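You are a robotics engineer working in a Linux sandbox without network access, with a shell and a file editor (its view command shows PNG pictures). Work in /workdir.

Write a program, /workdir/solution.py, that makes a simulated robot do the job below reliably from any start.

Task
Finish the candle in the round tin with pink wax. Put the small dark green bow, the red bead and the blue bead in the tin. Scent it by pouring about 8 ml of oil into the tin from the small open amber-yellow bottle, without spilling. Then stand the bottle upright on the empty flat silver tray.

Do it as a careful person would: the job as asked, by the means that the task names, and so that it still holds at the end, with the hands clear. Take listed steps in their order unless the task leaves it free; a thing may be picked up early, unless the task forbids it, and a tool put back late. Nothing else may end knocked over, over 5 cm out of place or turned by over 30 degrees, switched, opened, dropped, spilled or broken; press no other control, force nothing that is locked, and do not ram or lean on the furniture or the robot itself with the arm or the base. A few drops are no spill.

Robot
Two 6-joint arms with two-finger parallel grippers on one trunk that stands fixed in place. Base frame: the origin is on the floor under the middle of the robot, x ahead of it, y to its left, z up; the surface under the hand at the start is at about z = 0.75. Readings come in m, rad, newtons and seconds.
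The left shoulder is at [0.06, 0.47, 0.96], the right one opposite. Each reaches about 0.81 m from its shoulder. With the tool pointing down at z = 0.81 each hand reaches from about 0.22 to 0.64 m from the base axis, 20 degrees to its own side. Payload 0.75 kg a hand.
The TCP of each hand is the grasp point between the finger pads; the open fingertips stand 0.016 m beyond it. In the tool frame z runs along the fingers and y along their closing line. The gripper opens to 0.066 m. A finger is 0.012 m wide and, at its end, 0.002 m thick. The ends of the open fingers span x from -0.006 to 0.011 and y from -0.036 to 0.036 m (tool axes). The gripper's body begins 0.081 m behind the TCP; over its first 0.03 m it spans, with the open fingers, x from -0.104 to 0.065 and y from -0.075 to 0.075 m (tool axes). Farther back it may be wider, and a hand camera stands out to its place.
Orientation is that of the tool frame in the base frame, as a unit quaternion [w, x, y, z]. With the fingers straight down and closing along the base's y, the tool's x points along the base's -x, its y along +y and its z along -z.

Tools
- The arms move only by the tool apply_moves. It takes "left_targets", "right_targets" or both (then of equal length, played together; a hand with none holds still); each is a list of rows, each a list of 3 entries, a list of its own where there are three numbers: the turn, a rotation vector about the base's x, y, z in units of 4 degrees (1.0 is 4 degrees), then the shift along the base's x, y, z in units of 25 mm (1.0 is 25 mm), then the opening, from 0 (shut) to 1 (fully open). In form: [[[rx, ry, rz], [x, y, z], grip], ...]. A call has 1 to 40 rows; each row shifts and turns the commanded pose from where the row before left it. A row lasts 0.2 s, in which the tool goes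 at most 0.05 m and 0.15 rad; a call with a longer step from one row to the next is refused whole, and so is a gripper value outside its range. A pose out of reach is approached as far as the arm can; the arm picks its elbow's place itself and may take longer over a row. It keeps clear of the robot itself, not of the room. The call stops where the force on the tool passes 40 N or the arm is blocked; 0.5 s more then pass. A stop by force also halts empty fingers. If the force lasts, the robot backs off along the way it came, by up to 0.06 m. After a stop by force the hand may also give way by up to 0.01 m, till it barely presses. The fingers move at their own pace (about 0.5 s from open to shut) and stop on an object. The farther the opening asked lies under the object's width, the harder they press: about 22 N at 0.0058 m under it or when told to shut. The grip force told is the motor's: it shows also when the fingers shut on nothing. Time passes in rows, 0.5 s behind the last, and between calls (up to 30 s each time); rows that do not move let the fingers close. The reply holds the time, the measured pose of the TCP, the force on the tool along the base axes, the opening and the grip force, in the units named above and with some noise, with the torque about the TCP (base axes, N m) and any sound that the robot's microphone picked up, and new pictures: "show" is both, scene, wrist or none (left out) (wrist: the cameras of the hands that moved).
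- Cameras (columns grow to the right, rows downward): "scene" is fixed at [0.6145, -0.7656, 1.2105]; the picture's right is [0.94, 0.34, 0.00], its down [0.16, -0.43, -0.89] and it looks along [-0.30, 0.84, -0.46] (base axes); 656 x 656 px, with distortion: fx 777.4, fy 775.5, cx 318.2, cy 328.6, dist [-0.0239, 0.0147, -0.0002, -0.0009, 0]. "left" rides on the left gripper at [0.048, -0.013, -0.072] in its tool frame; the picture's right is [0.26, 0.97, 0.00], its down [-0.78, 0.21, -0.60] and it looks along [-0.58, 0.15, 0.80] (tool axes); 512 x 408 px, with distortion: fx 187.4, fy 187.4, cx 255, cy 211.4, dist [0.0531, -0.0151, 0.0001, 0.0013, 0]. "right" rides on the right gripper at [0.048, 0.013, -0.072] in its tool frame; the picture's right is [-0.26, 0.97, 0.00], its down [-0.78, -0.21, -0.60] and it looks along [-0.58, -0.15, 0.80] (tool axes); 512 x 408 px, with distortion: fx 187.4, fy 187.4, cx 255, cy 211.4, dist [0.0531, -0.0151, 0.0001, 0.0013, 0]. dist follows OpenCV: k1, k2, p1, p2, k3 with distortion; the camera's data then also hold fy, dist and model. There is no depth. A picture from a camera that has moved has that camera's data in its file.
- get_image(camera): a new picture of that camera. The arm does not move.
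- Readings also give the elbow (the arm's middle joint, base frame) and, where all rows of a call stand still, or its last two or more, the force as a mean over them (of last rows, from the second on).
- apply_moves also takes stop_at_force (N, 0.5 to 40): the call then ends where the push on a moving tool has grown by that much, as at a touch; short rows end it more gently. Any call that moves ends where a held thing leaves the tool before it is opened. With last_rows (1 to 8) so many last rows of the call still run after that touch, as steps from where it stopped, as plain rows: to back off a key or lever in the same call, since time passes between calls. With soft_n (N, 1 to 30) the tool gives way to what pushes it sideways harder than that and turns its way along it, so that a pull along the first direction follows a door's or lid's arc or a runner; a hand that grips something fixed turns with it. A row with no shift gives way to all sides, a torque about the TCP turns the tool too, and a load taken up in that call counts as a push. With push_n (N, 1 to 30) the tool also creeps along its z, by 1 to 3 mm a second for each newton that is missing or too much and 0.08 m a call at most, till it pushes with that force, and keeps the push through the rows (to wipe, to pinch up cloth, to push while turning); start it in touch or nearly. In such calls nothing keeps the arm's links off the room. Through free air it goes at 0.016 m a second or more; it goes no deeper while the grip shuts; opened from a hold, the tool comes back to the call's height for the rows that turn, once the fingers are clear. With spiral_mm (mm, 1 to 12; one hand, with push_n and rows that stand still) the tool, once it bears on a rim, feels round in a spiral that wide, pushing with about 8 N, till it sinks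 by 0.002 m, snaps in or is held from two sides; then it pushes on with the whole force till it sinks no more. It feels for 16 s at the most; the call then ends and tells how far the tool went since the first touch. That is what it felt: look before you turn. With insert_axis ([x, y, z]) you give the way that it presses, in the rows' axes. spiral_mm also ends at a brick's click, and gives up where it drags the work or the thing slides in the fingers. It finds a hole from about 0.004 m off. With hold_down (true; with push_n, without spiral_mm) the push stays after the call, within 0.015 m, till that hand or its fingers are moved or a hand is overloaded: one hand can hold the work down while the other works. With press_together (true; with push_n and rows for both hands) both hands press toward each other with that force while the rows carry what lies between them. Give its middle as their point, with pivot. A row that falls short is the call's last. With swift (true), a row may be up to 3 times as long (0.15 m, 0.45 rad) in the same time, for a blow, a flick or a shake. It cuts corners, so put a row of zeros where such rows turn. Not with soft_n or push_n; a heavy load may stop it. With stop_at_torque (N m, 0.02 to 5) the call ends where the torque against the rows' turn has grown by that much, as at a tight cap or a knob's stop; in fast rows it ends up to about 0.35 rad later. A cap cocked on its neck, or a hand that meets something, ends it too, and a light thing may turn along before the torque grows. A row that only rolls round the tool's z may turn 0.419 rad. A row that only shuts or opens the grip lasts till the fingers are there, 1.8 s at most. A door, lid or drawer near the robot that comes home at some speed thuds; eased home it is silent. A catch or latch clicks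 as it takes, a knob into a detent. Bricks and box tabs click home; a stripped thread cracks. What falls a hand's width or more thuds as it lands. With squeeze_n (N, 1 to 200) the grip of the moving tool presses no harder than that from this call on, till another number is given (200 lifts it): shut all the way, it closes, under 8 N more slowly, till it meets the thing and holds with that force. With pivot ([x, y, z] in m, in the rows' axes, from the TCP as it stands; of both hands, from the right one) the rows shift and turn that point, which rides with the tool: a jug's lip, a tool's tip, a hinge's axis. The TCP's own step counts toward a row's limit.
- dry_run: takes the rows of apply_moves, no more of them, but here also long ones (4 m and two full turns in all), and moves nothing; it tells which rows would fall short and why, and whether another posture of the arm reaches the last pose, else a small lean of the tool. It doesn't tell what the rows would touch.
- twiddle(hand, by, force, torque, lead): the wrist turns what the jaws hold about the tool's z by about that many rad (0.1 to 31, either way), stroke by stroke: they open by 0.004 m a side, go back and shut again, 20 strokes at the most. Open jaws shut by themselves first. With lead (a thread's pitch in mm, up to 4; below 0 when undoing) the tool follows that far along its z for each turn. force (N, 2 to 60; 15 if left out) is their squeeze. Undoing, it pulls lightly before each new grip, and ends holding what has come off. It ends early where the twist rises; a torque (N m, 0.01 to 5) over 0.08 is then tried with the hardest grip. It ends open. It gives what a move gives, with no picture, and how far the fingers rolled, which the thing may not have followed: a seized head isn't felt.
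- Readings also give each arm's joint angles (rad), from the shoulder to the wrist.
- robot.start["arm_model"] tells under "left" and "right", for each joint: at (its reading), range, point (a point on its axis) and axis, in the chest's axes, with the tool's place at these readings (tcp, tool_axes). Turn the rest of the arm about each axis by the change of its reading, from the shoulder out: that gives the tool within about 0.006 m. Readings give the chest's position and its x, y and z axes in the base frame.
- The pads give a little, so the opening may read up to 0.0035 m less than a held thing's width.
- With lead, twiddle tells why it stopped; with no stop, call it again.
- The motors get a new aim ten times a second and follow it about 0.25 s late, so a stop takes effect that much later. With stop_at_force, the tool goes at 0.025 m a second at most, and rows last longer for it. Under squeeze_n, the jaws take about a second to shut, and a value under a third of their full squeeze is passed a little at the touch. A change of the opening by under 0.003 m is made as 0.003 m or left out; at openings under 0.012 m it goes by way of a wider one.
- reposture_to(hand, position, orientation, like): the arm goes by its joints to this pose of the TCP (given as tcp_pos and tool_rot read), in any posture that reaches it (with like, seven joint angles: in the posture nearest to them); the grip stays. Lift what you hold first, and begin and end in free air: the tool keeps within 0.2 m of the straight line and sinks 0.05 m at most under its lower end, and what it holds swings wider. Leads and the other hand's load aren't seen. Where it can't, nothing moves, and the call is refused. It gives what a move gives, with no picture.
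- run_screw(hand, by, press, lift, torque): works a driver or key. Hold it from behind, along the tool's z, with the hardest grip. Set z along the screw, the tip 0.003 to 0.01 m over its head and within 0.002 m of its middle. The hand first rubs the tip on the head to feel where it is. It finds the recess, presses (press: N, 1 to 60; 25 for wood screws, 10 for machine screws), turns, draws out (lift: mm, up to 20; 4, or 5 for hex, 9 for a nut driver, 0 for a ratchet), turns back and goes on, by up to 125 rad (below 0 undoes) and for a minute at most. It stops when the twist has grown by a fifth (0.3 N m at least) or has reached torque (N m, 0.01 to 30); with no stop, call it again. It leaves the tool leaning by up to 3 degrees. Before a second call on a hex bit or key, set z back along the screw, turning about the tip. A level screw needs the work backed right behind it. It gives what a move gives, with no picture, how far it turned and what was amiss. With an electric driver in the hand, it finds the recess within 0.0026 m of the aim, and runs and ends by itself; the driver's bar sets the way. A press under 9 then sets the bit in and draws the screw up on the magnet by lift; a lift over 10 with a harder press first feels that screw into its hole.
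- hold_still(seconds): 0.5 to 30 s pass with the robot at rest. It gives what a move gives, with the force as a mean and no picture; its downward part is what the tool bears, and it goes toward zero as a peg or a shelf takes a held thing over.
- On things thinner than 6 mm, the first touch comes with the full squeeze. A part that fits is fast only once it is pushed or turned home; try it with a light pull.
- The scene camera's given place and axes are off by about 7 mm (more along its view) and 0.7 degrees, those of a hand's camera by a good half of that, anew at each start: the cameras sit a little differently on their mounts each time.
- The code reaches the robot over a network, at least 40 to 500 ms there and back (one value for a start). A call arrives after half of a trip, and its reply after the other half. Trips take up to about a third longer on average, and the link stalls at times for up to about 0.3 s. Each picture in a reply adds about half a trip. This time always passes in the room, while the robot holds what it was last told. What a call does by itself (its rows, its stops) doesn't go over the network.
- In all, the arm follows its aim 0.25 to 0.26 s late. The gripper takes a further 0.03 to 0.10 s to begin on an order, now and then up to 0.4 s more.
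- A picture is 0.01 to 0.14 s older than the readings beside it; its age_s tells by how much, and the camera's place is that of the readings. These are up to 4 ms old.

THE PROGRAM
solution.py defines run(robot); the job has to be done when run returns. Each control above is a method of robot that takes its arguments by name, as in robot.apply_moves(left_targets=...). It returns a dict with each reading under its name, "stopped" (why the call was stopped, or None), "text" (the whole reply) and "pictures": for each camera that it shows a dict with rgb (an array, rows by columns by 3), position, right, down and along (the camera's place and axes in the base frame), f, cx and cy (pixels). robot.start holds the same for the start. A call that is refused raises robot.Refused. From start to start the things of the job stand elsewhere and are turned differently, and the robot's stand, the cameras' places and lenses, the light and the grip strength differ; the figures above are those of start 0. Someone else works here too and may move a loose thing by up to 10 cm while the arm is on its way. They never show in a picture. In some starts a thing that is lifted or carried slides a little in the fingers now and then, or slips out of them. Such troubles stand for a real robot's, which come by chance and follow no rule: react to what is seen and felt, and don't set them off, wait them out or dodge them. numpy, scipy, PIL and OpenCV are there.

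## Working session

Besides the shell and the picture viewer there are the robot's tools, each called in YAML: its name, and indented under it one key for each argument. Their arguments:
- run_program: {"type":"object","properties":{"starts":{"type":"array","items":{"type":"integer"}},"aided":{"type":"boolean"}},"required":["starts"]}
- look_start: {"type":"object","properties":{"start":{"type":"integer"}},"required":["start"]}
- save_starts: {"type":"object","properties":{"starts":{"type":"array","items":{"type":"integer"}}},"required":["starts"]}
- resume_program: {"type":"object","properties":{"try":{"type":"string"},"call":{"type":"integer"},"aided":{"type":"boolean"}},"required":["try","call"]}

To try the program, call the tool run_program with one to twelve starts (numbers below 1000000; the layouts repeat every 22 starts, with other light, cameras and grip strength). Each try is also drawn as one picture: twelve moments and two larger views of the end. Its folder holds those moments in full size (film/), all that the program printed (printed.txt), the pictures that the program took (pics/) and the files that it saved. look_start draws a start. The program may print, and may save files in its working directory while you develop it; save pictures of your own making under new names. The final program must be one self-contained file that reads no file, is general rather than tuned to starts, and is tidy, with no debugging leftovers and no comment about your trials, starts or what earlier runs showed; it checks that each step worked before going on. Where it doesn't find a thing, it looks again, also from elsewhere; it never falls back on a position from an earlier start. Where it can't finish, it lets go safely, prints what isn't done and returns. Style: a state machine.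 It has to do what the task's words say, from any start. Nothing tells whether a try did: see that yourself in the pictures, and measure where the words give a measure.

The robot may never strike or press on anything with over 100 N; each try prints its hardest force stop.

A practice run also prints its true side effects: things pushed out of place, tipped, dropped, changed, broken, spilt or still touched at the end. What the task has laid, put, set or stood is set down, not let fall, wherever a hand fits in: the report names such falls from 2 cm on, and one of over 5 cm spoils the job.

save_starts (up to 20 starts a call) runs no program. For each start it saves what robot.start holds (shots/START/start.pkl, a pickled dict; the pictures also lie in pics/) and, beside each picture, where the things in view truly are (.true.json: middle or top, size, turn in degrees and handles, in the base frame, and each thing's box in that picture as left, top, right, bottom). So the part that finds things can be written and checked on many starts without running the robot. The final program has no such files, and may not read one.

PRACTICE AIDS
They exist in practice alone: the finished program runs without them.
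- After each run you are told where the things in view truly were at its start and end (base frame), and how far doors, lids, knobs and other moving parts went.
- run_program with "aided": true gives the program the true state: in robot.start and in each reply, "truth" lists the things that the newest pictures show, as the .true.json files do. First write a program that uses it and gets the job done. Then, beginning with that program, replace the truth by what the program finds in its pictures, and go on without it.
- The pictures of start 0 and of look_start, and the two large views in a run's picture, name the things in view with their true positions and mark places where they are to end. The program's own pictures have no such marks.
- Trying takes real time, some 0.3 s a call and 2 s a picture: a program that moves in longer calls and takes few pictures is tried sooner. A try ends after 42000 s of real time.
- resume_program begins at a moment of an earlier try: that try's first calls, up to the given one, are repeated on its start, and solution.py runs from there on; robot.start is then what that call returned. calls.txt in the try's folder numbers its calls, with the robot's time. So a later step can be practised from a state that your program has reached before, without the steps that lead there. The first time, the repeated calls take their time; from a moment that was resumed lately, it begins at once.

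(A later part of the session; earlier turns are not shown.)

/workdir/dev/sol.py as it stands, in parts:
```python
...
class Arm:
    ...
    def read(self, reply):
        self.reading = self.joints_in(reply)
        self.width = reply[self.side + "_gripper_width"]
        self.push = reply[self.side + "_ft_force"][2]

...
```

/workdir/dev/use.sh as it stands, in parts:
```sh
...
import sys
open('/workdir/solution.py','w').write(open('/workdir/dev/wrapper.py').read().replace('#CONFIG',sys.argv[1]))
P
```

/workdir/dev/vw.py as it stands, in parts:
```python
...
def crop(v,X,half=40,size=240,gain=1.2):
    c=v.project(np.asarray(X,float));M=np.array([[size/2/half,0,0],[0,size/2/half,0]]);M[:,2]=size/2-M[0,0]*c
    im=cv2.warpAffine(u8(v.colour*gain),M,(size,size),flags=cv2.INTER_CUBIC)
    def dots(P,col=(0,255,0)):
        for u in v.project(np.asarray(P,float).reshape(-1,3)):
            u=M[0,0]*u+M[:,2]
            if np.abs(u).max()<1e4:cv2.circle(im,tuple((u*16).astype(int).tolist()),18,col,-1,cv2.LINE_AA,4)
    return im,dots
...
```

resume_program:
  try: "041_start131"
  call: 64
  aided: true

```text
start 131: the program ran to its end; ended at 114 s after 8 calls; force stops 0; side effects: none; picture: runs/043_start131/film.png
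truly, at the start (base frame, m): green resin bow middle [0.34, -0.2, 0.752], turned 115.0 degrees; candle tin middle [0.496, -0.1, 0.763], turned -43.0 degrees; red glass bead middle [0.419, -0.003, 0.757], turned 165.0 degrees; blue glass bead middle [0.571, -0.247, 0.757], turned -138.0 degrees; yellow fragrance oil bottle middle [0.552, -0.021, 0.783], turned 36.0 degrees; cooling tray middle [0.327, 0.209, 0.756], turned 15.0 degrees; yellow fragrance oil bottle cap middle [0.36, -0.04, 0.757], turned -90.0 degrees; white glass bead middle [0.48, -0.26, 0.757], turned -90.0 degrees; hot plate dial middle [0.625, 0.029, 0.778], turned to 0.0 degrees (shut 0.0, open 243.0); steel stirring spoon middle [0.678, 0.061, 0.858], turned 28.0 degrees; steel melting pot middle [0.669, 0.079, 0.85], turned -97.0 degrees; tweezers leaf middle [0.655, -0.35, 0.755], turned to -0.0 degrees (shut 6.0, open 0.0); steel tweezers middle [0.668, -0.358, 0.754], turned 1.0 degrees; hot plate middle [0.71, 0.066, 0.785], turned -91.0 degrees; blue socket button middle [0.676, 0.292, 0.781], slid to -0.0 (shut 0.0, open 0.003); hot plate plug middle [0.712, 0.27, 0.791], turned -95.0 degrees
truly, at the end (base frame, m): candle tin middle [0.492, -0.099, 0.763], turned -37.0 degrees; red glass bead middle [0.419, -0.003, 0.757], turned 165.0 degrees; blue glass bead middle [0.571, -0.247, 0.757], turned -138.0 degrees; yellow fragrance oil bottle middle [0.552, -0.021, 0.783], turned 36.0 degrees; cooling tray middle [0.327, 0.209, 0.756], turned 15.0 degrees; yellow fragrance oil bottle cap middle [0.36, -0.04, 0.757], turned -90.0 degrees; white glass bead middle [0.48, -0.26, 0.757], turned -90.0 degrees; hot plate dial middle [0.625, 0.029, 0.778], turned to 0.0 degrees (shut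 0.0, open 243.0); steel stirring spoon middle [0.678, 0.061, 0.858], turned 28.0 degrees; hot plate middle [0.71, 0.066, 0.785], turned -91.0 degrees; steel melting pot middle [0.669, 0.079, 0.85], turned -97.0 degrees; silicone heart mould middle [0.806, -0.154, 0.766], turned -86.0 degrees; glue gun plug middle [0.613, 0.532, 0.757], turned -70.0 degrees; hot plate plug middle [0.712, 0.27, 0.791], turned -95.0 degrees; blue socket button middle [0.676, 0.292, 0.781], slid to -0.0 (shut 0.0, open 0.003); orange paintbrush middle [0.886, 0.059, 0.848], turned -99.0 degrees
truly, parts that move: hot plate dial turns from 0 (shut) to 243 (open) degrees: 0 at the start, 0 to 0 on the way, 0 at the end; tweezers leaf turns from 6 (shut) to 0 (open) degrees: -0 at the start, -0 to -0 on the way, -0 at the end; blue socket button slides from 0 (shut) to 3 (open) mm: -0 at the start, -0 to -0 on the way, -0 at the end; yellow socket button slides from 0 (shut) to 3 (open) mm: -0 at the start, -0 to -0 on the way, -0 at the end; green socket button slides from 0 (shut) to 3 (open) mm: -0 at the start, -0 to -0 on the way, -0 at the end; red socket button slides from 0 (shut) to 3 (open) mm: -0 at the start, -0 to -0 on the way, -0 at the end
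   red glass bead [-77.  97.   7.] 0 165.0
    blue glass bead [  75. -147.    7.] 0 -138.0
t: 112.4
left_tcp_pos: [0.2952, 0.4512, 1.0038]
left_tool_rot: [0.018, -0.002, 1.0, -0.001]
left_ft_force: [0.5, 0.9, 0.0]
left_mean force: [1.22, -0.05, -0.09]
left_ft_torque: [-0.01, -0.02, -0.02]
left_gripper_width: 0.066
left_grasp_force: 0.1
left_joint angles: [0.08, -0.412, 0.0, 2.168, -0.002, 1.353, 0.084]
left_elbow: [-0.005, 0.475, 1.2591]
right_tcp_pos: [0.4864, -0.0979, 0.789]
right_tool_rot: [0.066, -0.486, 0.87, 0.037]
right_ft_force: [-4.9, -3.9, 0.4]
right_mean force: [-3.38, -2.79, -0.42]
right_ft_torque: [0.2, -0.14, 0.03]
right_gripper_width: 0.0177
right_grasp_force: 0.1
right_joint angles: [0.7, 0.852, 0.0, 1.152, 0.058, 0.995, -0.346]
right_elbow: [0.263, -0.299, 1.113]
right joints allow a turn about the tool's z of: [3.316, -2.618]
chest position: [0.0001, -0.0, 0.9602]
chest axes: [[1.0, 0.0, 0.0], [0.0, 1.0, 0.0], [0.0, 0.0, 1.0]]
open t None tcp None w None F None g None
   tin [0.496, -0.1, 0.763] 0
    green resin bow [ 8. 11. 10.] 127 130.0
    red glass bead [-77.  97.   7.] 0 165.0
    blue glass bead [  75. -147.    7.] 0 -138.0
open t None tcp None w None F None g None
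   tin [0.496, -0.1, 0.763] 0
    green resin bow [ 8. 11. 10.] 127 130.0
    red glass bead [-77.  97.   7.] 0 165.0
    blue glass bead [  75. -147.    7.] 0 -138.0
t: 114.0
left_tcp_pos: [0.2952, 0.4512, 1.0038]
left_tool_rot: [0.018, -0.002, 1.0, -0.001]
left_ft_force: [1.0, -0.4, -0.9]
left_ft_torque: [-0.01, 0.01, -0.06]
left_gripper_width: 0.066
left_grasp_force: 0.0
left_joint angles: [0.08, -0.412, 0.0, 2.168, -0.002, 1.353, 0.084]
left_elbow: [-0.005, 0.475, 1.2591]
right_tcp_pos: [0.4812, -0.1016, 0.8105]
right_tool_rot: [0.046, -0.487, 0.872, 0.035]
right_ft_force: [0.1, -0.8, -8.9]
right_ft_torque: [0.22, -0.22, 0.0]
right_gripper_width: 0.0177
right_grasp_force: 0.1
right_joint angles: [0.7, 0.822, 0.0, 1.129, 0.056, 1.087, -0.342]
right_elbow: [0.259, -0.302, 1.12]
right joints allow a turn about the tool's z of: [3.316, -2.618]
chest position: [0.0001, -0.0, 0.9602]
chest axes: [[1.0, 0.0, 0.0], [0.0, 1.0, 0.0], [0.0, 0.0, 1.0]]
up t None tcp None w None F None g None
   tin [0.492, -0.099, 0.763] 0
    red glass bead [-73.  96.   7.] 0 165.0
    blue glass bead [  79. -148.    7.] 0 -138.0
up t None tcp None w None F None g None
   tin [0.492, -0.099, 0.763] 0
    red glass bead [-73.  96.   7.] 0 165.0
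    blue glass bead [  79. -148.    7.] 0 -138.0
```

```bash
cd /workdir; head -14 runs/042_start127/printed.txt | cut -c1-600; head -14 runs/043_start131/printed.txt | cut -c1-600; ls runs/042_start127/pics runs/043_start131/pics; python3 - <<'E'
from PIL import Image
import glob
W=Image.new('RGB',(1500,1000))
for j,r in enumerate(['042_start127','043_start131']):
    fs=sorted(glob.glob(f'/workdir/runs/{r}/pics/*_right.png'))[-3:]
    for i,f in enumerate(fs):
        W.paste(Image.open(f).convert('RGB').crop((160,90,340,270)).resize((500,500),Image.LANCZOS),(500*i,500*j))
W.save('/workdir/viz/a127.png')
E
```

```text
{'right_tcp_pos': [0.5939, -0.1918, 0.7907], 'right_tool_rot': [0.173, -0.016, 0.985, -0.018], 'right_ft_force': [-21.6, -13.4, 2.2], 'right_ft_torque': [0.25, -0.27, 0.01], 'right_gripper_width': 0.0124, 'right_grasp_force': 14.7, 'right_joint angles': [0.548, 0.897, 0.0, 1.094, -0.267, 0.883, 0.656], 'right_elbow': [0.2921, -0.3289, 1.1009], "right joints allow a turn about the tool's z of": [2.269, -3.665]}
before t None tcp None w None F None g None
   tin [0.584, -0.19, 0.763] 0
    green resin bow [-13.   0.   6.] 0 91.0
    red glass bead [ -6. -13.  10.] 73 168.0
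    blue glass bead [10. -1. 32.] 20 -170.0
before t None tcp None w None F None g None
   tin [0.584, -0.19, 0.763] 0
    green resin bow [-13.   0.   6.] 0 91.0
    red glass bead [ -6. -13.  10.] 73 168.0
    blue glass bead [10. -1. 32.] 20 -170.0
t: 269.4
left_tcp_pos: [0.2915, 0.4464, 1.0064]
left_tool_rot: [0.004, 0.0, 1.0, -0.02]
{'right_tcp_pos': [0.4865, -0.098, 0.7892], 'right_tool_rot': [0.066, -0.486, 0.87, 0.037], 'right_ft_force': [6.1, 4.4, 2.4], 'right_ft_torque': [-0.3, 0.21, 0.09], 'right_gripper_width': 0.0117, 'right_grasp_force': 13.1, 'right_joint angles': [0.7, 0.852, 0.0, 1.152, 0.058, 0.995, -0.346], 'right_elbow': [0.263, -0.299, 1.113], "right joints allow a turn about the tool's z of": [3.316, -2.618]}
before t None tcp None w None F None g None
   tin [0.496, -0.1, 0.763] 0
    green resin bow [-10.   5.  26.] 10 61.0
    red glass bead [-77.  97.   7.] 0 165.0
    blue glass bead [  75. -147.    7.] 0 -138.0
before t None tcp None w None F None g None
   tin [0.496, -0.1, 0.763] 0
    green resin bow [-10.   5.  26.] 10 61.0
    red glass bead [-77.  97.   7.] 0 165.0
    blue glass bead [  75. -147.    7.] 0 -138.0
t: 112.4
left_tcp_pos: [0.2952, 0.4512, 1.0038]
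left_tool_rot: [0.018, -0.002, 1.0, -0.001]
runs/042_start127/pics:
192_right.json
192_right.png
193_scene.json
193_scene.png
195_right.json
195_right.png
196_scene.json
196_scene.png
198_right.json
198_right.png
199_scene.json
199_scene.png

runs/043_start131/pics:
082_right.json
082_right.png
083_scene.json
083_scene.png
085_right.json
085_right.png
086_scene.json
086_scene.png
088_right.json
088_right.png
089_scene.json
089_scene.png
```

View /workdir/viz/a127.png

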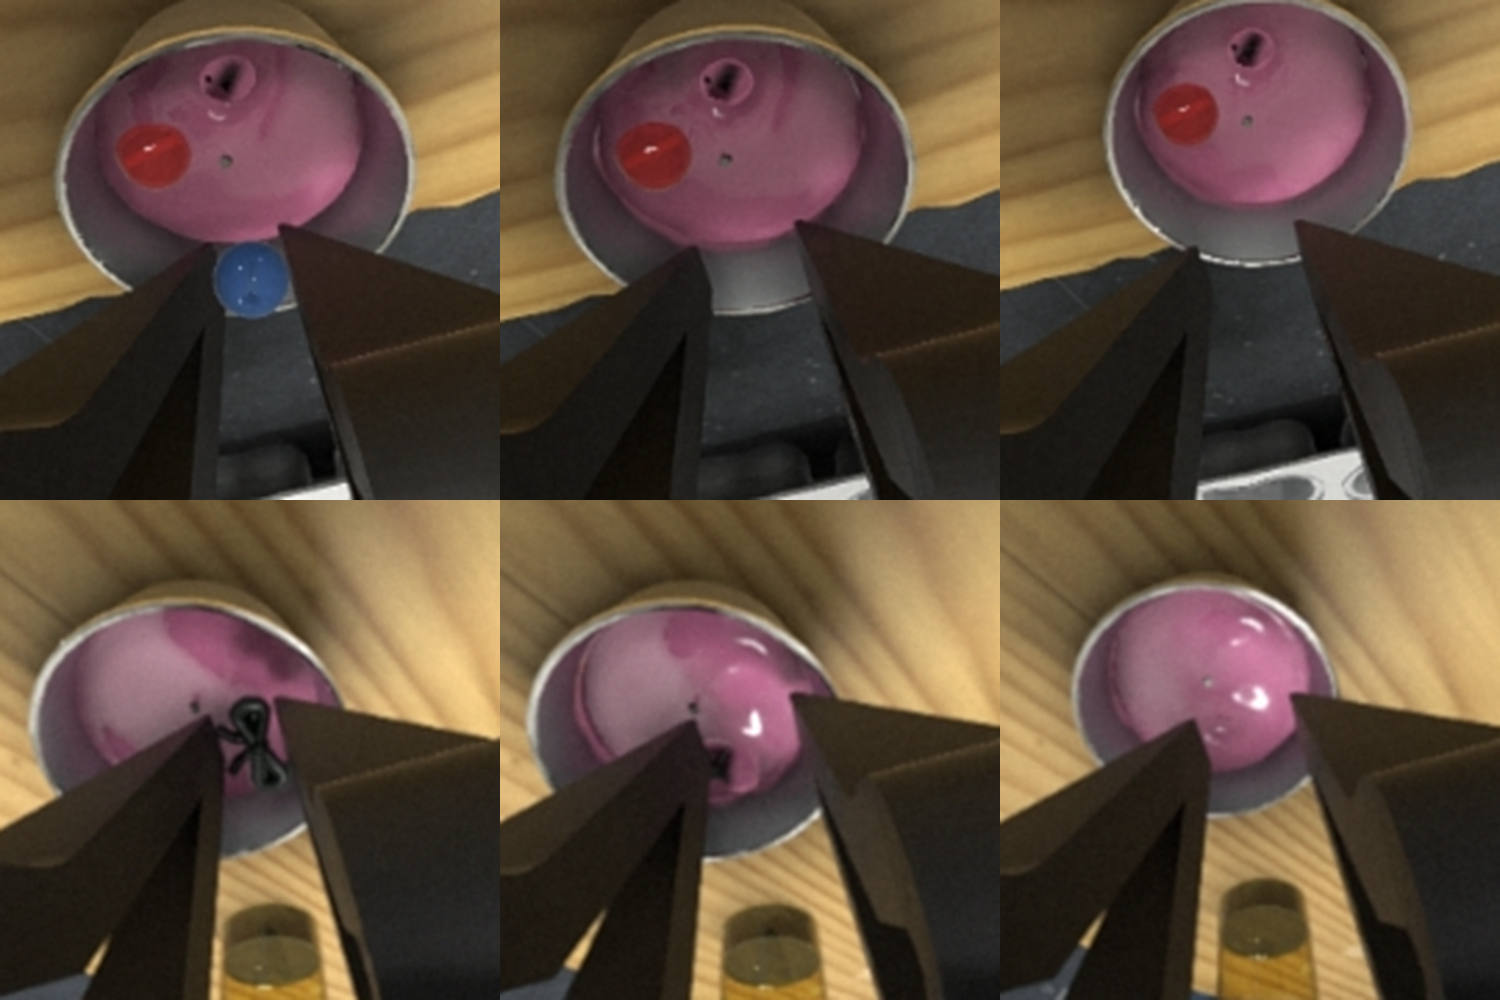

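```bash
cd /workdir; cat > solution.py <<'E'
import numpy as np
def line(r,tag):
    t={x['name']:x for x in r.get('truth') or []}
    n=t.get('candle tin')
    o=[tag,r.get('t'),r.get('right_gripper_width'),n and n['centre'],n and n.get('yaw'),n and n.get('tilt')]
    for k in ('green resin bow','blue glass bead'):
        if k in t and n:o+=[k[:5],np.round((np.array(t[k]['centre'])-[*n['centre'][:2],.75])*1e3).astype(int),t[k].get('tilt'),t[k].get('yaw')]
    print(*o)
def run(robot):
    w=robot.start['right_gripper_width']
    line(robot.get_image(camera='right'),'before');line(robot.get_image(camera='scene'),'before')
    z=[0,0,0]
    line(robot.apply_moves(right_targets=[[z,z,(w+.006)/.066]]*1),'open')
    for i in range(8):line(robot.get_image(camera='right'),'look')
    for i in range(4):line(robot.hold_still(seconds=.5),'still')
E
```

```text
(no output)
```

resume_program:
  try: "041_start131"
  call: 64
  aided: true

```text
start 131: the program ran to its end; ended at 117 s after 15 calls; force stops 0; side effects: none; picture: runs/044_start131/film.png
truly, at the start (base frame, m): green resin bow middle [0.34, -0.2, 0.752], turned 115.0 degrees; candle tin middle [0.496, -0.1, 0.763], turned -43.0 degrees; red glass bead middle [0.419, -0.003, 0.757], turned 165.0 degrees; blue glass bead middle [0.571, -0.247, 0.757], turned -138.0 degrees; yellow fragrance oil bottle middle [0.552, -0.021, 0.783], turned 36.0 degrees; cooling tray middle [0.327, 0.209, 0.756], turned 15.0 degrees; yellow fragrance oil bottle cap middle [0.36, -0.04, 0.757], turned -90.0 degrees; white glass bead middle [0.48, -0.26, 0.757], turned -90.0 degrees; hot plate dial middle [0.625, 0.029, 0.778], turned to 0.0 degrees (shut 0.0, open 243.0); steel stirring spoon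 middle [0.678, 0.061, 0.858], turned 28.0 degrees; steel melting pot middle [0.669, 0.079, 0.85], turned -97.0 degrees; tweezers leaf middle [0.655, -0.35, 0.755], turned to -0.0 degrees (shut 6.0, open 0.0); steel tweezers middle [0.668, -0.358, 0.754], turned 1.0 degrees; hot plate middle [0.71, 0.066, 0.785], turned -91.0 degrees; blue socket button middle [0.676, 0.292, 0.781], slid to -0.0 (shut 0.0, open 0.003); hot plate plug middle [0.712, 0.27, 0.791], turned -95.0 degrees
truly, at the end (base frame, m): green resin bow middle [0.504, -0.089, 0.76], turned 130.0 degrees; candle tin middle [0.496, -0.1, 0.763], turned -42.0 degrees; blue glass bead middle [0.571, -0.247, 0.757], turned -138.0 degrees; yellow fragrance oil bottle middle [0.552, -0.021, 0.783], turned 36.0 degrees; cooling tray middle [0.327, 0.209, 0.756], turned 15.0 degrees; yellow fragrance oil bottle cap middle [0.36, -0.04, 0.757], turned -90.0 degrees; white glass bead middle [0.48, -0.26, 0.757], turned -90.0 degrees; hot plate dial middle [0.625, 0.029, 0.778], turned to 0.0 degrees (shut 0.0, open 243.0); steel stirring spoon middle [0.678, 0.061, 0.858], turned 28.0 degrees; hot plate middle [0.71, 0.066, 0.785], turned -91.0 degrees; steel melting pot middle [0.669, 0.079, 0.85], turned -97.0 degrees; silicone heart mould middle [0.806, -0.154, 0.766], turned -86.0 degrees; glue gun plug middle [0.613, 0.532, 0.757], turned -70.0 degrees; hot plate plug middle [0.712, 0.27, 0.791], turned -95.0 degrees; blue socket button middle [0.676, 0.292, 0.781], slid to -0.0 (shut 0.0, open 0.003)
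truly, parts that move: hot plate dial turns from 0 (shut) to 243 (open) degrees: 0 at the start, 0 to 0 on the way, 0 at the end; tweezers leaf turns from 6 (shut) to 0 (open) degrees: -0 at the start, -0 to -0 on the way, -0 at the end; blue socket button slides from 0 (shut) to 3 (open) mm: -0 at the start, -0 to -0 on the way, -0 at the end
before None None [0.496, -0.1, 0.763] -43.0 0 green [-10   5  26] 10 61.0 blue  [  75 -147    7] 0 -138.0
before None None [0.496, -0.1, 0.763] -43.0 0 green [-10   5  26] 10 61.0 blue  [  75 -147    7] 0 -138.0
open 112.0 0.0177 [0.496, -0.1, 0.763] -42.0 0 green [ 8 11 10] 127 130.0 blue  [  75 -147    7] 0 -138.0
look None None [0.496, -0.1, 0.763] -42.0 0 green [ 8 11 10] 127 130.0 blue  [  75 -147    7] 0 -138.0
look None None [0.496, -0.1, 0.763] -42.0 0 green [ 8 11 10] 127 130.0 blue  [  75 -147    7] 0 -138.0
look None None [0.496, -0.1, 0.763] -42.0 0 green [ 8 11 10] 127 130.0 blue  [  75 -147    7] 0 -138.0
look None None [0.496, -0.1, 0.763] -42.0 0 green [ 8 11 10] 127 130.0 blue  [  75 -147    7] 0 -138.0
look None None [0.496, -0.1, 0.763] -42.0 0 green [ 8 11 10] 127 130.0 blue  [  75 -147    7] 0 -138.0
look None None [0.496, -0.1, 0.763] -42.0 0 green [ 8 11 10] 127 130.0 blue  [  75 -147    7] 0 -138.0
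look None None [0.496, -0.1, 0.763] -42.0 0 green [ 8 11 10] 127 130.0 blue  [  75 -147    7] 0 -138.0
look None None [0.496, -0.1, 0.763] -42.0 0 green [ 8 11 10] 127 130.0 blue  [  75 -147    7] 0 -138.0
still 114.0 0.0177 [0.496, -0.1, 0.763] -42.0 0 green [ 8 11 10] 127 130.0 blue  [  75 -147    7] 0 -138.0
still 115.1 0.0177 [0.496, -0.1, 0.763] -42.0 0 green [ 8 11 10] 127 130.0 blue  [  75 -147    7] 0 -138.0
still 116.2 0.0177 [0.496, -0.1, 0.763] -42.0 0 green [ 8 11 10] 127 130.0 blue  [  75 -147    7] 0 -138.0
still 117.3 0.0177 [0.496, -0.1, 0.763] -42.0 0 green [ 8 11 10] 127 130.0 blue  [  75 -147    7] 0 -138.0
```

resume_program:
  try: "041_start127"
  call: 160
  aided: true

```text
start 127: the program ran to its end; ended at 275 s after 15 calls; force stops 0; side effects: none; picture: runs/045_start127/film.png
truly, at the start (base frame, m): green resin bow middle [0.384, -0.289, 0.752], turned 176.0 degrees; candle tin middle [0.587, -0.189, 0.763], turned -11.0 degrees; red glass bead middle [0.317, -0.228, 0.757], turned -132.0 degrees; blue glass bead middle [0.574, -0.286, 0.757], turned -35.0 degrees; yellow fragrance oil bottle middle [0.568, -0.06, 0.783], turned 11.0 degrees; cooling tray middle [0.474, 0.094, 0.756], turned 88.0 degrees; yellow fragrance oil bottle cap middle [0.36, -0.09, 0.757], turned -90.0 degrees; hot plate dial middle [0.625, -0.021, 0.778], turned to 0.0 degrees (shut 0.0, open 243.0); steel stirring spoon middle [0.678, 0.011, 0.858], turned 28.0 degrees; white glass bead middle [0.48, -0.31, 0.757], turned -90.0 degrees; steel melting pot middle [0.669, 0.029, 0.85], turned -97.0 degrees; hot plate middle [0.71, 0.016, 0.785], turned -91.0 degrees; blue socket button middle [0.676, 0.242, 0.781], slid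 to -0.0 (shut 0.0, open 0.003); hot plate plug middle [0.712, 0.22, 0.791], turned -95.0 degrees
truly, at the end (base frame, m): green resin bow middle [0.571, -0.19, 0.757], turned 90.0 degrees; candle tin middle [0.584, -0.19, 0.763], turned -12.0 degrees; red glass bead middle [0.578, -0.203, 0.761], turned 167.0 degrees; yellow fragrance oil bottle middle [0.568, -0.06, 0.783], turned 11.0 degrees; cooling tray middle [0.474, 0.094, 0.756], turned 88.0 degrees; white glass bead middle [0.48, -0.31, 0.757], turned -90.0 degrees; hot plate dial middle [0.625, -0.021, 0.778], turned to 0.0 degrees (shut 0.0, open 243.0); silicone heart mould middle [0.806, -0.204, 0.766], turned -86.0 degrees; tweezers leaf middle [0.655, -0.399, 0.755], turned to -0.0 degrees (shut 6.0, open 0.0); steel tweezers middle [0.668, -0.408, 0.754], turned 1.0 degrees; steel stirring spoon middle [0.678, 0.011, 0.858], turned 28.0 degrees; hot plate middle [0.71, 0.016, 0.785], turned -91.0 degrees; steel melting pot middle [0.669, 0.029, 0.85], turned -97.0 degrees; yellow fragrance oil bottle cap middle [0.36, -0.09, 0.757], turned -90.0 degrees; tissue roll middle [0.933, -0.255, 0.797], turned -90.0 degrees; bag of wax granules middle [0.938, -0.131, 0.786]
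truly, parts that move: hot plate dial turns from 0 (shut) to 243 (open) degrees: 0 at the start, 0 to 0 on the way, 0 at the end; blue socket button slides from 0 (shut) to 3 (open) mm: -0 at the start, -0 to -0 on the way, -0 at the end; tweezers leaf turns from 6 (shut) to 0 (open) degrees: -0 at the start, -0 to -0 on the way, -0 at the end
before None None [0.584, -0.19, 0.763] -13.0 0 blue  [10 -1 32] 20 -170.0
before None None [0.584, -0.19, 0.763] -13.0 0 blue  [10 -1 32] 20 -170.0
open 269.1 0.0184 [0.584, -0.19, 0.763] -12.0 0 blue  [ 75 130   7] 114 136.0
look None None [0.584, -0.19, 0.763] -12.0 0 green [-13   0   7] 0 90.0 blue  [ 64 131   7] 105 35.0
look None None [0.584, -0.19, 0.763] -12.0 0 green [-13   0   7] 0 90.0 blue  [ 47 134   7] 57 71.0
look None None [0.584, -0.19, 0.763] -12.0 0 green [-13   0   7] 0 90.0 blue  [ 33 136   7] 114 139.0
look None None [0.584, -0.19, 0.763] -12.0 0 green [-13   0   7] 0 90.0 blue  [ 10 141   7] 65 8.0
look None None [0.584, -0.19, 0.763] -12.0 0 green [-13   0   7] 0 90.0 blue  [  4 143   7] 68 53.0
look None None [0.584, -0.19, 0.763] -12.0 0 green [-13   0   7] 0 90.0 blue  [  5 142   7] 72 29.0
look None None [0.584, -0.19, 0.763] -12.0 0 green [-13   0   7] 0 90.0 blue  [  6 142   7] 72 18.0
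look None None [0.584, -0.19, 0.763] -12.0 0 green [-13   0   7] 0 90.0 blue  [  6 142   7] 71 23.0
still 271.8 0.0184 [0.584, -0.19, 0.763] -12.0 0 green [-13   0   7] 0 90.0 blue  [  6 142   7] 71 23.0
still 272.9 0.0184 [0.584, -0.19, 0.763] -12.0 0 green [-13   0   7] 0 90.0 blue  [  6 142   7] 71 23.0
still 274.0 0.0184 [0.584, -0.19, 0.763] -12.0 0 green [-13   0   7] 0 90.0 blue  [  6 142   7] 71 23.0
still 275.1 0.0184 [0.584, -0.19, 0.763] -12.0 0 green [-13   0   7] 0 90.0 blue  [  6 142   7] 71 23.0
```

```bash
cd /workdir; cat > dev/probe.py <<'E'
import numpy as np
def line(r,tag):
    t={x['name']:x for x in r.get('truth') or []}
    n=t.get('candle tin')
    o=[tag,r.get('t'),r.get('right_gripper_width'),r.get('right_grasp_force'),n and n['centre'],n and n.get('yaw')]
    for k in ('blue glass bead',):
        if k in t and n:o+=[k[:5],np.round((np.array(t[k]['centre'])-[*n['centre'][:2],.75])*1e3).astype(int),t[k].get('tilt'),t[k].get('yaw')]
    print(*o)
def run(robot):
    w=robot.start['right_gripper_width'];z=[0,0,0]
    line(robot.get_image(camera='right'),'before')
    def mv(shift=z,g=0,n=1,**k):
        r=robot.apply_moves(right_targets=[[z,[s/25/n for s in shift],g/.066]]*n,**k);line(r,'mv %s %.4f %s'%(shift,g,k));return r
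    #BODY
E
cat > dev/pr.sh <<'E'
cd /workdir; python3 - "$1" <<'P'
import sys
open('/workdir/solution.py','w').write(open('/workdir/dev/probe.py').read().replace('#BODY',sys.argv[1]))
P
E
sh dev/pr.sh "mv(n=4,squeeze_n=6);mv(n=4,squeeze_n=2);r=mv(n=4,squeeze_n=1);mv(g=w+.006)"
```

```text
(no output)
```

resume_program:
  try: "041_start127"
  call: 160
  aided: true

```text
start 127: the program ran to its end; ended at 273 s after 5 calls; force stops 0; side effects: none; picture: runs/046_start127/film.png
truly, at the start (base frame, m): green resin bow middle [0.384, -0.289, 0.752], turned 176.0 degrees; candle tin middle [0.587, -0.189, 0.763], turned -11.0 degrees; red glass bead middle [0.317, -0.228, 0.757], turned -132.0 degrees; blue glass bead middle [0.574, -0.286, 0.757], turned -35.0 degrees; yellow fragrance oil bottle middle [0.568, -0.06, 0.783], turned 11.0 degrees; cooling tray middle [0.474, 0.094, 0.756], turned 88.0 degrees; yellow fragrance oil bottle cap middle [0.36, -0.09, 0.757], turned -90.0 degrees; hot plate dial middle [0.625, -0.021, 0.778], turned to 0.0 degrees (shut 0.0, open 243.0); steel stirring spoon middle [0.678, 0.011, 0.858], turned 28.0 degrees; white glass bead middle [0.48, -0.31, 0.757], turned -90.0 degrees; steel melting pot middle [0.669, 0.029, 0.85], turned -97.0 degrees; hot plate middle [0.71, 0.016, 0.785], turned -91.0 degrees; blue socket button middle [0.676, 0.242, 0.781], slid to -0.0 (shut 0.0, open 0.003); hot plate plug middle [0.712, 0.22, 0.791], turned -95.0 degrees
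truly, at the end (base frame, m): green resin bow middle [0.571, -0.19, 0.757], turned 91.0 degrees; candle tin middle [0.584, -0.19, 0.763], turned -12.0 degrees; red glass bead middle [0.579, -0.203, 0.761], turned 166.0 degrees; blue glass bead middle [0.594, -0.19, 0.761], turned -168.0 degrees; yellow fragrance oil bottle middle [0.568, -0.06, 0.783], turned 11.0 degrees; cooling tray middle [0.474, 0.094, 0.756], turned 88.0 degrees; white glass bead middle [0.48, -0.31, 0.757], turned -90.0 degrees; hot plate dial middle [0.625, -0.021, 0.778], turned to 0.0 degrees (shut 0.0, open 243.0); silicone heart mould middle [0.806, -0.204, 0.766], turned -86.0 degrees; tweezers leaf middle [0.655, -0.399, 0.755], turned to -0.0 degrees (shut 6.0, open 0.0); steel tweezers middle [0.668, -0.408, 0.754], turned 1.0 degrees; steel stirring spoon middle [0.678, 0.011, 0.858], turned 28.0 degrees; hot plate middle [0.71, 0.016, 0.785], turned -91.0 degrees; steel melting pot middle [0.669, 0.029, 0.85], turned -97.0 degrees; yellow fragrance oil bottle cap middle [0.36, -0.09, 0.757], turned -90.0 degrees; tissue roll middle [0.933, -0.255, 0.797], turned -90.0 degrees
truly, parts that move: hot plate dial turns from 0 (shut) to 243 (open) degrees: 0 at the start, 0 to 0 on the way, 0 at the end; blue socket button slides from 0 (shut) to 3 (open) mm: -0 at the start, -0 to -0 on the way, -0 at the end; tweezers leaf turns from 6 (shut) to 0 (open) degrees: -0 at the start, -0 to -0 on the way, -0 at the end
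before None None None [0.584, -0.19, 0.763] -13.0 blue  [10 -1 32] 20 -170.0
mv [0, 0, 0] 0.0000 {'squeeze_n': 6} 269.0 0.0127 7.8 [0.584, -0.19, 0.763] -13.0 blue  [10 -1 32] 20 -170.0
mv [0, 0, 0] 0.0000 {'squeeze_n': 2} 270.4 0.013 3.7 [0.584, -0.19, 0.763] -13.0 blue  [11  0 32] 21 -170.0
mv [0, 0, 0] 0.0000 {'squeeze_n': 1} 271.9 0.0132 3.4 [0.584, -0.19, 0.763] -13.0 blue  [11  0 32] 21 -170.0
mv [0, 0, 0] 0.0184 {} 273.2 0.0181 0.0 [0.584, -0.19, 0.763] -12.0 blue  [10  0 11] 32 -168.0
```

```bash
cd /workdir; sh dev/pr.sh "mv(n=4);mv(n=4);r=mv(n=4);mv(g=w+.006)"
```

```text
(no output)
```

resume_program:
  try: "041_start127"
  call: 160
  aided: true

```text
start 127: the program ran to its end; ended at 273 s after 5 calls; force stops 0; side effects: none; picture: runs/047_start127/film.png
truly, at the start (base frame, m): green resin bow middle [0.384, -0.289, 0.752], turned 176.0 degrees; candle tin middle [0.587, -0.189, 0.763], turned -11.0 degrees; red glass bead middle [0.317, -0.228, 0.757], turned -132.0 degrees; blue glass bead middle [0.574, -0.286, 0.757], turned -35.0 degrees; yellow fragrance oil bottle middle [0.568, -0.06, 0.783], turned 11.0 degrees; cooling tray middle [0.474, 0.094, 0.756], turned 88.0 degrees; yellow fragrance oil bottle cap middle [0.36, -0.09, 0.757], turned -90.0 degrees; hot plate dial middle [0.625, -0.021, 0.778], turned to 0.0 degrees (shut 0.0, open 243.0); steel stirring spoon middle [0.678, 0.011, 0.858], turned 28.0 degrees; white glass bead middle [0.48, -0.31, 0.757], turned -90.0 degrees; steel melting pot middle [0.669, 0.029, 0.85], turned -97.0 degrees; hot plate middle [0.71, 0.016, 0.785], turned -91.0 degrees; blue socket button middle [0.676, 0.242, 0.781], slid to -0.0 (shut 0.0, open 0.003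); hot plate plug middle [0.712, 0.22, 0.791], turned -95.0 degrees
truly, at the end (base frame, m): green resin bow middle [0.571, -0.19, 0.756], turned 91.0 degrees; candle tin middle [0.584, -0.19, 0.763], turned -12.0 degrees; red glass bead middle [0.578, -0.203, 0.761], turned 166.0 degrees; blue glass bead middle [0.703, -0.186, 0.757], turned -39.0 degrees; yellow fragrance oil bottle middle [0.568, -0.06, 0.783], turned 11.0 degrees; cooling tray middle [0.474, 0.094, 0.756], turned 88.0 degrees; white glass bead middle [0.48, -0.31, 0.757], turned -90.0 degrees; hot plate dial middle [0.625, -0.021, 0.778], turned to 0.0 degrees (shut 0.0, open 243.0); silicone heart mould middle [0.806, -0.204, 0.766], turned -86.0 degrees; tweezers leaf middle [0.655, -0.399, 0.755], turned to -0.0 degrees (shut 6.0, open 0.0); steel tweezers middle [0.668, -0.408, 0.754], turned 1.0 degrees; steel stirring spoon middle [0.678, 0.011, 0.858], turned 28.0 degrees; hot plate middle [0.71, 0.016, 0.785], turned -91.0 degrees; steel melting pot middle [0.669, 0.029, 0.85], turned -97.0 degrees; yellow fragrance oil bottle cap middle [0.36, -0.09, 0.757], turned -90.0 degrees; tissue roll middle [0.933, -0.255, 0.797], turned -90.0 degrees
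truly, parts that move: hot plate dial turns from 0 (shut) to 243 (open) degrees: 0 at the start, 0 to 0 on the way, 0 at the end; blue socket button slides from 0 (shut) to 3 (open) mm: -0 at the start, -0 to -0 on the way, -0 at the end; tweezers leaf turns from 6 (shut) to 0 (open) degrees: -0 at the start, -0 to -0 on the way, -0 at the end
before None None None [0.584, -0.19, 0.763] -13.0 blue  [10 -1 32] 20 -170.0
mv [0, 0, 0] 0.0000 {} 269.0 0.0124 15.8 [0.584, -0.19, 0.763] -13.0 blue  [10 -1 33] 20 -170.0
mv [0, 0, 0] 0.0000 {} 270.4 0.0124 15.5 [0.584, -0.19, 0.763] -13.0 blue  [10 -1 33] 20 -170.0
mv [0, 0, 0] 0.0000 {} 271.9 0.0124 15.5 [0.584, -0.19, 0.763] -13.0 blue  [11 -1 33] 20 -170.0
mv [0, 0, 0] 0.0184 {} 272.9 0.0184 0.0 [0.584, -0.19, 0.763] -12.0 blue  [110   5   7] 147 -35.0
```

```bash
cd /workdir; sh dev/pr.sh "mv([1.5,1.5,0],n=2);mv(g=w+.006)"
```

```text
(no output)
```

resume_program:
  try: "041_start127"
  call: 160
  aided: true

```text
start 127: the program ran to its end; ended at 270 s after 3 calls; force stops 0; side effects: none; picture: runs/048_start127/film.png
truly, at the start (base frame, m): green resin bow middle [0.384, -0.289, 0.752], turned 176.0 degrees; candle tin middle [0.587, -0.189, 0.763], turned -11.0 degrees; red glass bead middle [0.317, -0.228, 0.757], turned -132.0 degrees; blue glass bead middle [0.574, -0.286, 0.757], turned -35.0 degrees; yellow fragrance oil bottle middle [0.568, -0.06, 0.783], turned 11.0 degrees; cooling tray middle [0.474, 0.094, 0.756], turned 88.0 degrees; yellow fragrance oil bottle cap middle [0.36, -0.09, 0.757], turned -90.0 degrees; hot plate dial middle [0.625, -0.021, 0.778], turned to 0.0 degrees (shut 0.0, open 243.0); steel stirring spoon middle [0.678, 0.011, 0.858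], turned 28.0 degrees; white glass bead middle [0.48, -0.31, 0.757], turned -90.0 degrees; steel melting pot middle [0.669, 0.029, 0.85], turned -97.0 degrees; hot plate middle [0.71, 0.016, 0.785], turned -91.0 degrees; blue socket button middle [0.676, 0.242, 0.781], slid to -0.0 (shut 0.0, open 0.003); hot plate plug middle [0.712, 0.22, 0.791], turned -95.0 degrees
truly, at the end (base frame, m): green resin bow middle [0.571, -0.19, 0.756], turned 91.0 degrees; candle tin middle [0.584, -0.19, 0.763], turned -12.0 degrees; red glass bead middle [0.578, -0.203, 0.761], turned 167.0 degrees; blue glass bead middle [0.637, -0.171, 0.757], turned -129.0 degrees; yellow fragrance oil bottle middle [0.568, -0.06, 0.783], turned 11.0 degrees; cooling tray middle [0.474, 0.094, 0.756], turned 88.0 degrees; white glass bead middle [0.48, -0.31, 0.757], turned -90.0 degrees; hot plate dial middle [0.625, -0.021, 0.778], turned to 0.0 degrees (shut 0.0, open 243.0); silicone heart mould middle [0.806, -0.204, 0.766], turned -86.0 degrees; tweezers leaf middle [0.655, -0.399, 0.755], turned to -0.0 degrees (shut 6.0, open 0.0); steel tweezers middle [0.668, -0.408, 0.754], turned 1.0 degrees; steel stirring spoon middle [0.678, 0.011, 0.858], turned 28.0 degrees; hot plate middle [0.71, 0.016, 0.785], turned -91.0 degrees; steel melting pot middle [0.669, 0.029, 0.85], turned -97.0 degrees; yellow fragrance oil bottle cap middle [0.36, -0.09, 0.757], turned -90.0 degrees; tissue roll middle [0.933, -0.255, 0.797], turned -90.0 degrees
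truly, parts that move: hot plate dial turns from 0 (shut) to 243 (open) degrees: 0 at the start, 0 to 0 on the way, 0 at the end; blue socket button slides from 0 (shut) to 3 (open) mm: -0 at the start, -0 to -0 on the way, -0 at the end; tweezers leaf turns from 6 (shut) to 0 (open) degrees: -0 at the start, -0 to -0 on the way, -0 at the end
before None None None [0.584, -0.19, 0.763] -13.0 blue  [10 -1 32] 20 -170.0
mv [1.5, 1.5, 0] 0.0000 {} 268.6 0.0124 15.1 [0.584, -0.19, 0.763] -13.0 blue  [12  0 33] 20 -170.0
mv [0, 0, 0] 0.0184 {} 269.6 0.0184 0.1 [0.584, -0.19, 0.763] -12.0 blue  [52 19  8] 52 -127.0
```

```bash
cd /workdir; sh dev/pr.sh "mv(n=4,squeeze_n=2);mv(g=w+.006,n=4);mv(g=.038,n=4,shift=[0,0,30])"
```

```text
(no output)
```

resume_program:
  try: "041_start127"
  call: 160
  aided: true

```text
start 127: the program ran to its end; ended at 272 s after 4 calls; force stops 0; side effects: none; picture: runs/049_start127/film.png
truly, at the start (base frame, m): green resin bow middle [0.384, -0.289, 0.752], turned 176.0 degrees; candle tin middle [0.587, -0.189, 0.763], turned -11.0 degrees; red glass bead middle [0.317, -0.228, 0.757], turned -132.0 degrees; blue glass bead middle [0.574, -0.286, 0.757], turned -35.0 degrees; yellow fragrance oil bottle middle [0.568, -0.06, 0.783], turned 11.0 degrees; cooling tray middle [0.474, 0.094, 0.756], turned 88.0 degrees; yellow fragrance oil bottle cap middle [0.36, -0.09, 0.757], turned -90.0 degrees; hot plate dial middle [0.625, -0.021, 0.778], turned to 0.0 degrees (shut 0.0, open 243.0); steel stirring spoon middle [0.678, 0.011, 0.858], turned 28.0 degrees; white glass bead middle [0.48, -0.31, 0.757], turned -90.0 degrees; steel melting pot middle [0.669, 0.029, 0.85], turned -97.0 degrees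; hot plate middle [0.71, 0.016, 0.785], turned -91.0 degrees; blue socket button middle [0.676, 0.242, 0.781], slid to -0.0 (shut 0.0, open 0.003); hot plate plug middle [0.712, 0.22, 0.791], turned -95.0 degrees
truly, at the end (base frame, m): candle tin middle [0.584, -0.19, 0.763], turned -13.0 degrees; red glass bead middle [0.578, -0.203, 0.761], turned 170.0 degrees; blue glass bead middle [0.594, -0.191, 0.761], turned -171.0 degrees; yellow fragrance oil bottle middle [0.568, -0.06, 0.783], turned 11.0 degrees; cooling tray middle [0.474, 0.094, 0.756], turned 88.0 degrees; white glass bead middle [0.48, -0.31, 0.757], turned -90.0 degrees; hot plate dial middle [0.625, -0.021, 0.778], turned to 0.0 degrees (shut 0.0, open 243.0); tweezers leaf middle [0.655, -0.399, 0.755], turned to -0.0 degrees (shut 6.0, open 0.0); silicone heart mould middle [0.806, -0.204, 0.766], turned -86.0 degrees; steel tweezers middle [0.668, -0.408, 0.754], turned 1.0 degrees; steel stirring spoon middle [0.678, 0.011, 0.858], turned 28.0 degrees; hot plate middle [0.71, 0.016, 0.785], turned -91.0 degrees; yellow fragrance oil bottle cap middle [0.36, -0.09, 0.757], turned -90.0 degrees; steel melting pot middle [0.669, 0.029, 0.85], turned -97.0 degrees; pink glass bead middle [0.794, -0.433, 0.757], turned -50.0 degrees; tissue roll middle [0.933, -0.255, 0.797], turned -90.0 degrees
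truly, parts that move: hot plate dial turns from 0 (shut) to 243 (open) degrees: 0 at the start, 0 to 0 on the way, 0 at the end; blue socket button slides from 0 (shut) to 3 (open) mm: -0 at the start, -0 to -0 on the way, -0 at the end; tweezers leaf turns from 6 (shut) to 0 (open) degrees: -0 at the start, -0 to -0 on the way, -0 at the end
before None None None [0.584, -0.19, 0.763] -13.0 blue  [10 -1 32] 20 -170.0
mv [0, 0, 0] 0.0000 {'squeeze_n': 2} 269.0 0.0132 4.3 [0.584, -0.19, 0.763] -13.0 blue  [11  0 32] 21 -170.0
mv [0, 0, 0] 0.0184 {} 270.6 0.0181 0.0 [0.584, -0.19, 0.763] -12.0 blue  [10 -1 11] 30 -170.0
mv [0, 0, 30] 0.0380 {} 272.1 0.0381 0.1 [0.584, -0.19, 0.763] -13.0 blue  [10 -1 11] 30 -171.0
```

```bash
cd /workdir; sh dev/pr.sh "mv([1.5,1.5,0],n=2);mv(n=4,squeeze_n=2);mv(g=w+.006,n=4)"
```

```text
(no output)
```

resume_program:
  try: "041_start127"
  call: 160
  aided: true

```text
start 127: the program ran to its end; ended at 272 s after 4 calls; force stops 0; side effects: none; picture: runs/050_start127/film.png
truly, at the start (base frame, m): green resin bow middle [0.384, -0.289, 0.752], turned 176.0 degrees; candle tin middle [0.587, -0.189, 0.763], turned -11.0 degrees; red glass bead middle [0.317, -0.228, 0.757], turned -132.0 degrees; blue glass bead middle [0.574, -0.286, 0.757], turned -35.0 degrees; yellow fragrance oil bottle middle [0.568, -0.06, 0.783], turned 11.0 degrees; cooling tray middle [0.474, 0.094, 0.756], turned 88.0 degrees; yellow fragrance oil bottle cap middle [0.36, -0.09, 0.757], turned -90.0 degrees; hot plate dial middle [0.625, -0.021, 0.778], turned to 0.0 degrees (shut 0.0, open 243.0); steel stirring spoon middle [0.678, 0.011, 0.858], turned 28.0 degrees; white glass bead middle [0.48, -0.31,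 0.757], turned -90.0 degrees; steel melting pot middle [0.669, 0.029, 0.85], turned -97.0 degrees; hot plate middle [0.71, 0.016, 0.785], turned -91.0 degrees; blue socket button middle [0.676, 0.242, 0.781], slid to -0.0 (shut 0.0, open 0.003); hot plate plug middle [0.712, 0.22, 0.791], turned -95.0 degrees
truly, at the end (base frame, m): green resin bow middle [0.571, -0.19, 0.756], turned 90.0 degrees; candle tin middle [0.584, -0.19, 0.763], turned -12.0 degrees; red glass bead middle [0.578, -0.203, 0.761], turned 166.0 degrees; blue glass bead middle [0.599, -0.192, 0.761], turned 164.0 degrees; yellow fragrance oil bottle middle [0.568, -0.06, 0.783], turned 11.0 degrees; cooling tray middle [0.474, 0.094, 0.756], turned 88.0 degrees; white glass bead middle [0.48, -0.31, 0.757], turned -90.0 degrees; hot plate dial middle [0.625, -0.021, 0.778], turned to 0.0 degrees (shut 0.0, open 243.0); silicone heart mould middle [0.806, -0.204, 0.766], turned -86.0 degrees; tweezers leaf middle [0.655, -0.399, 0.755], turned to -0.0 degrees (shut 6.0, open 0.0); steel tweezers middle [0.668, -0.408, 0.754], turned 1.0 degrees; steel stirring spoon middle [0.678, 0.011, 0.858], turned 28.0 degrees; hot plate middle [0.71, 0.016, 0.785], turned -91.0 degrees; steel melting pot middle [0.669, 0.029, 0.85], turned -97.0 degrees; yellow fragrance oil bottle cap middle [0.36, -0.09, 0.757], turned -90.0 degrees; tissue roll middle [0.933, -0.255, 0.797], turned -90.0 degrees
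truly, parts that move: hot plate dial turns from 0 (shut) to 243 (open) degrees: 0 at the start, 0 to 0 on the way, 0 at the end; blue socket button slides from 0 (shut) to 3 (open) mm: -0 at the start, -0 to -0 on the way, -0 at the end; tweezers leaf turns from 6 (shut) to 0 (open) degrees: -0 at the start, -0 to -0 on the way, -0 at the end
before None None None [0.584, -0.19, 0.763] -13.0 blue  [10 -1 32] 20 -170.0
mv [1.5, 1.5, 0] 0.0000 {} 268.6 0.0124 15.1 [0.584, -0.19, 0.763] -13.0 blue  [12  0 33] 20 -170.0
mv [0, 0, 0] 0.0000 {'squeeze_n': 2} 270.1 0.0132 4.0 [0.584, -0.19, 0.763] -13.0 blue  [13  0 33] 20 -170.0
mv [0, 0, 0] 0.0184 {} 271.5 0.0181 0.1 [0.584, -0.19, 0.763] -12.0 blue  [15 -2 11] 109 164.0
```

```bash
cd /workdir; sh dev/pr.sh "mv(n=4,squeeze_n=7);mv(g=w+.006,n=4)"
```

```text
(no output)
```

resume_program:
  try: "041_start127"
  call: 160
  aided: true

```text
start 127: the program ran to its end; ended at 271 s after 3 calls; force stops 0; side effects: none; picture: runs/051_start127/film.png
truly, at the start (base frame, m): green resin bow middle [0.384, -0.289, 0.752], turned 176.0 degrees; candle tin middle [0.587, -0.189, 0.763], turned -11.0 degrees; red glass bead middle [0.317, -0.228, 0.757], turned -132.0 degrees; blue glass bead middle [0.574, -0.286, 0.757], turned -35.0 degrees; yellow fragrance oil bottle middle [0.568, -0.06, 0.783], turned 11.0 degrees; cooling tray middle [0.474, 0.094, 0.756], turned 88.0 degrees; yellow fragrance oil bottle cap middle [0.36, -0.09, 0.757], turned -90.0 degrees; hot plate dial middle [0.625, -0.021, 0.778], turned to 0.0 degrees (shut 0.0, open 243.0); steel stirring spoon middle [0.678, 0.011, 0.858], turned 28.0 degrees; white glass bead middle [0.48, -0.31, 0.757], turned -90.0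 degrees; steel melting pot middle [0.669, 0.029, 0.85], turned -97.0 degrees; hot plate middle [0.71, 0.016, 0.785], turned -91.0 degrees; blue socket button middle [0.676, 0.242, 0.781], slid to -0.0 (shut 0.0, open 0.003); hot plate plug middle [0.712, 0.22, 0.791], turned -95.0 degrees
truly, at the end (base frame, m): candle tin middle [0.584, -0.189, 0.763], turned -13.0 degrees; red glass bead middle [0.578, -0.203, 0.76], turned 169.0 degrees; blue glass bead middle [0.593, -0.191, 0.761], turned -169.0 degrees; yellow fragrance oil bottle middle [0.568, -0.06, 0.783], turned 11.0 degrees; cooling tray middle [0.474, 0.094, 0.756], turned 88.0 degrees; white glass bead middle [0.48, -0.31, 0.757], turned -90.0 degrees; hot plate dial middle [0.625, -0.021, 0.778], turned to 0.0 degrees (shut 0.0, open 243.0); silicone heart mould middle [0.806, -0.204, 0.766], turned -86.0 degrees; tweezers leaf middle [0.655, -0.399, 0.755], turned to -0.0 degrees (shut 6.0, open 0.0); steel tweezers middle [0.668, -0.408, 0.754], turned 1.0 degrees; steel stirring spoon middle [0.678, 0.011, 0.858], turned 28.0 degrees; hot plate middle [0.71, 0.016, 0.785], turned -91.0 degrees; steel melting pot middle [0.669, 0.029, 0.85], turned -97.0 degrees; yellow fragrance oil bottle cap middle [0.36, -0.09, 0.757], turned -90.0 degrees; tissue roll middle [0.933, -0.255, 0.797], turned -90.0 degrees; bag of wax granules middle [0.939, -0.131, 0.786]
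truly, parts that move: hot plate dial turns from 0 (shut) to 243 (open) degrees: 0 at the start, 0 to 0 on the way, 0 at the end; blue socket button slides from 0 (shut) to 3 (open) mm: -0 at the start, -0 to -0 on the way, -0 at the end; tweezers leaf turns from 6 (shut) to 0 (open) degrees: -0 at the start, -0 to -0 on the way, -0 at the end
before None None None [0.584, -0.19, 0.763] -13.0 blue  [10 -1 32] 20 -170.0
mv [0, 0, 0] 0.0000 {'squeeze_n': 7} 269.0 0.0127 7.8 [0.584, -0.19, 0.763] -13.0 blue  [10 -1 32] 20 -170.0
mv [0, 0, 0] 0.0184 {} 270.6 0.0189 0.0 [0.584, -0.189, 0.763] -13.0 blue  [ 9 -2 11] 30 -169.0
```

```bash
cd /workdir; sed -i "s/for k in ('blue glass bead',)/for k in ('green resin bow',)/" dev/probe.py; sh dev/pr.sh "mv(n=4,squeeze_n=2);mv(g=w+.006,n=4);mv(g=w+.006,n=4,shift=[0,0,45])"
```

```text
(no output)
```

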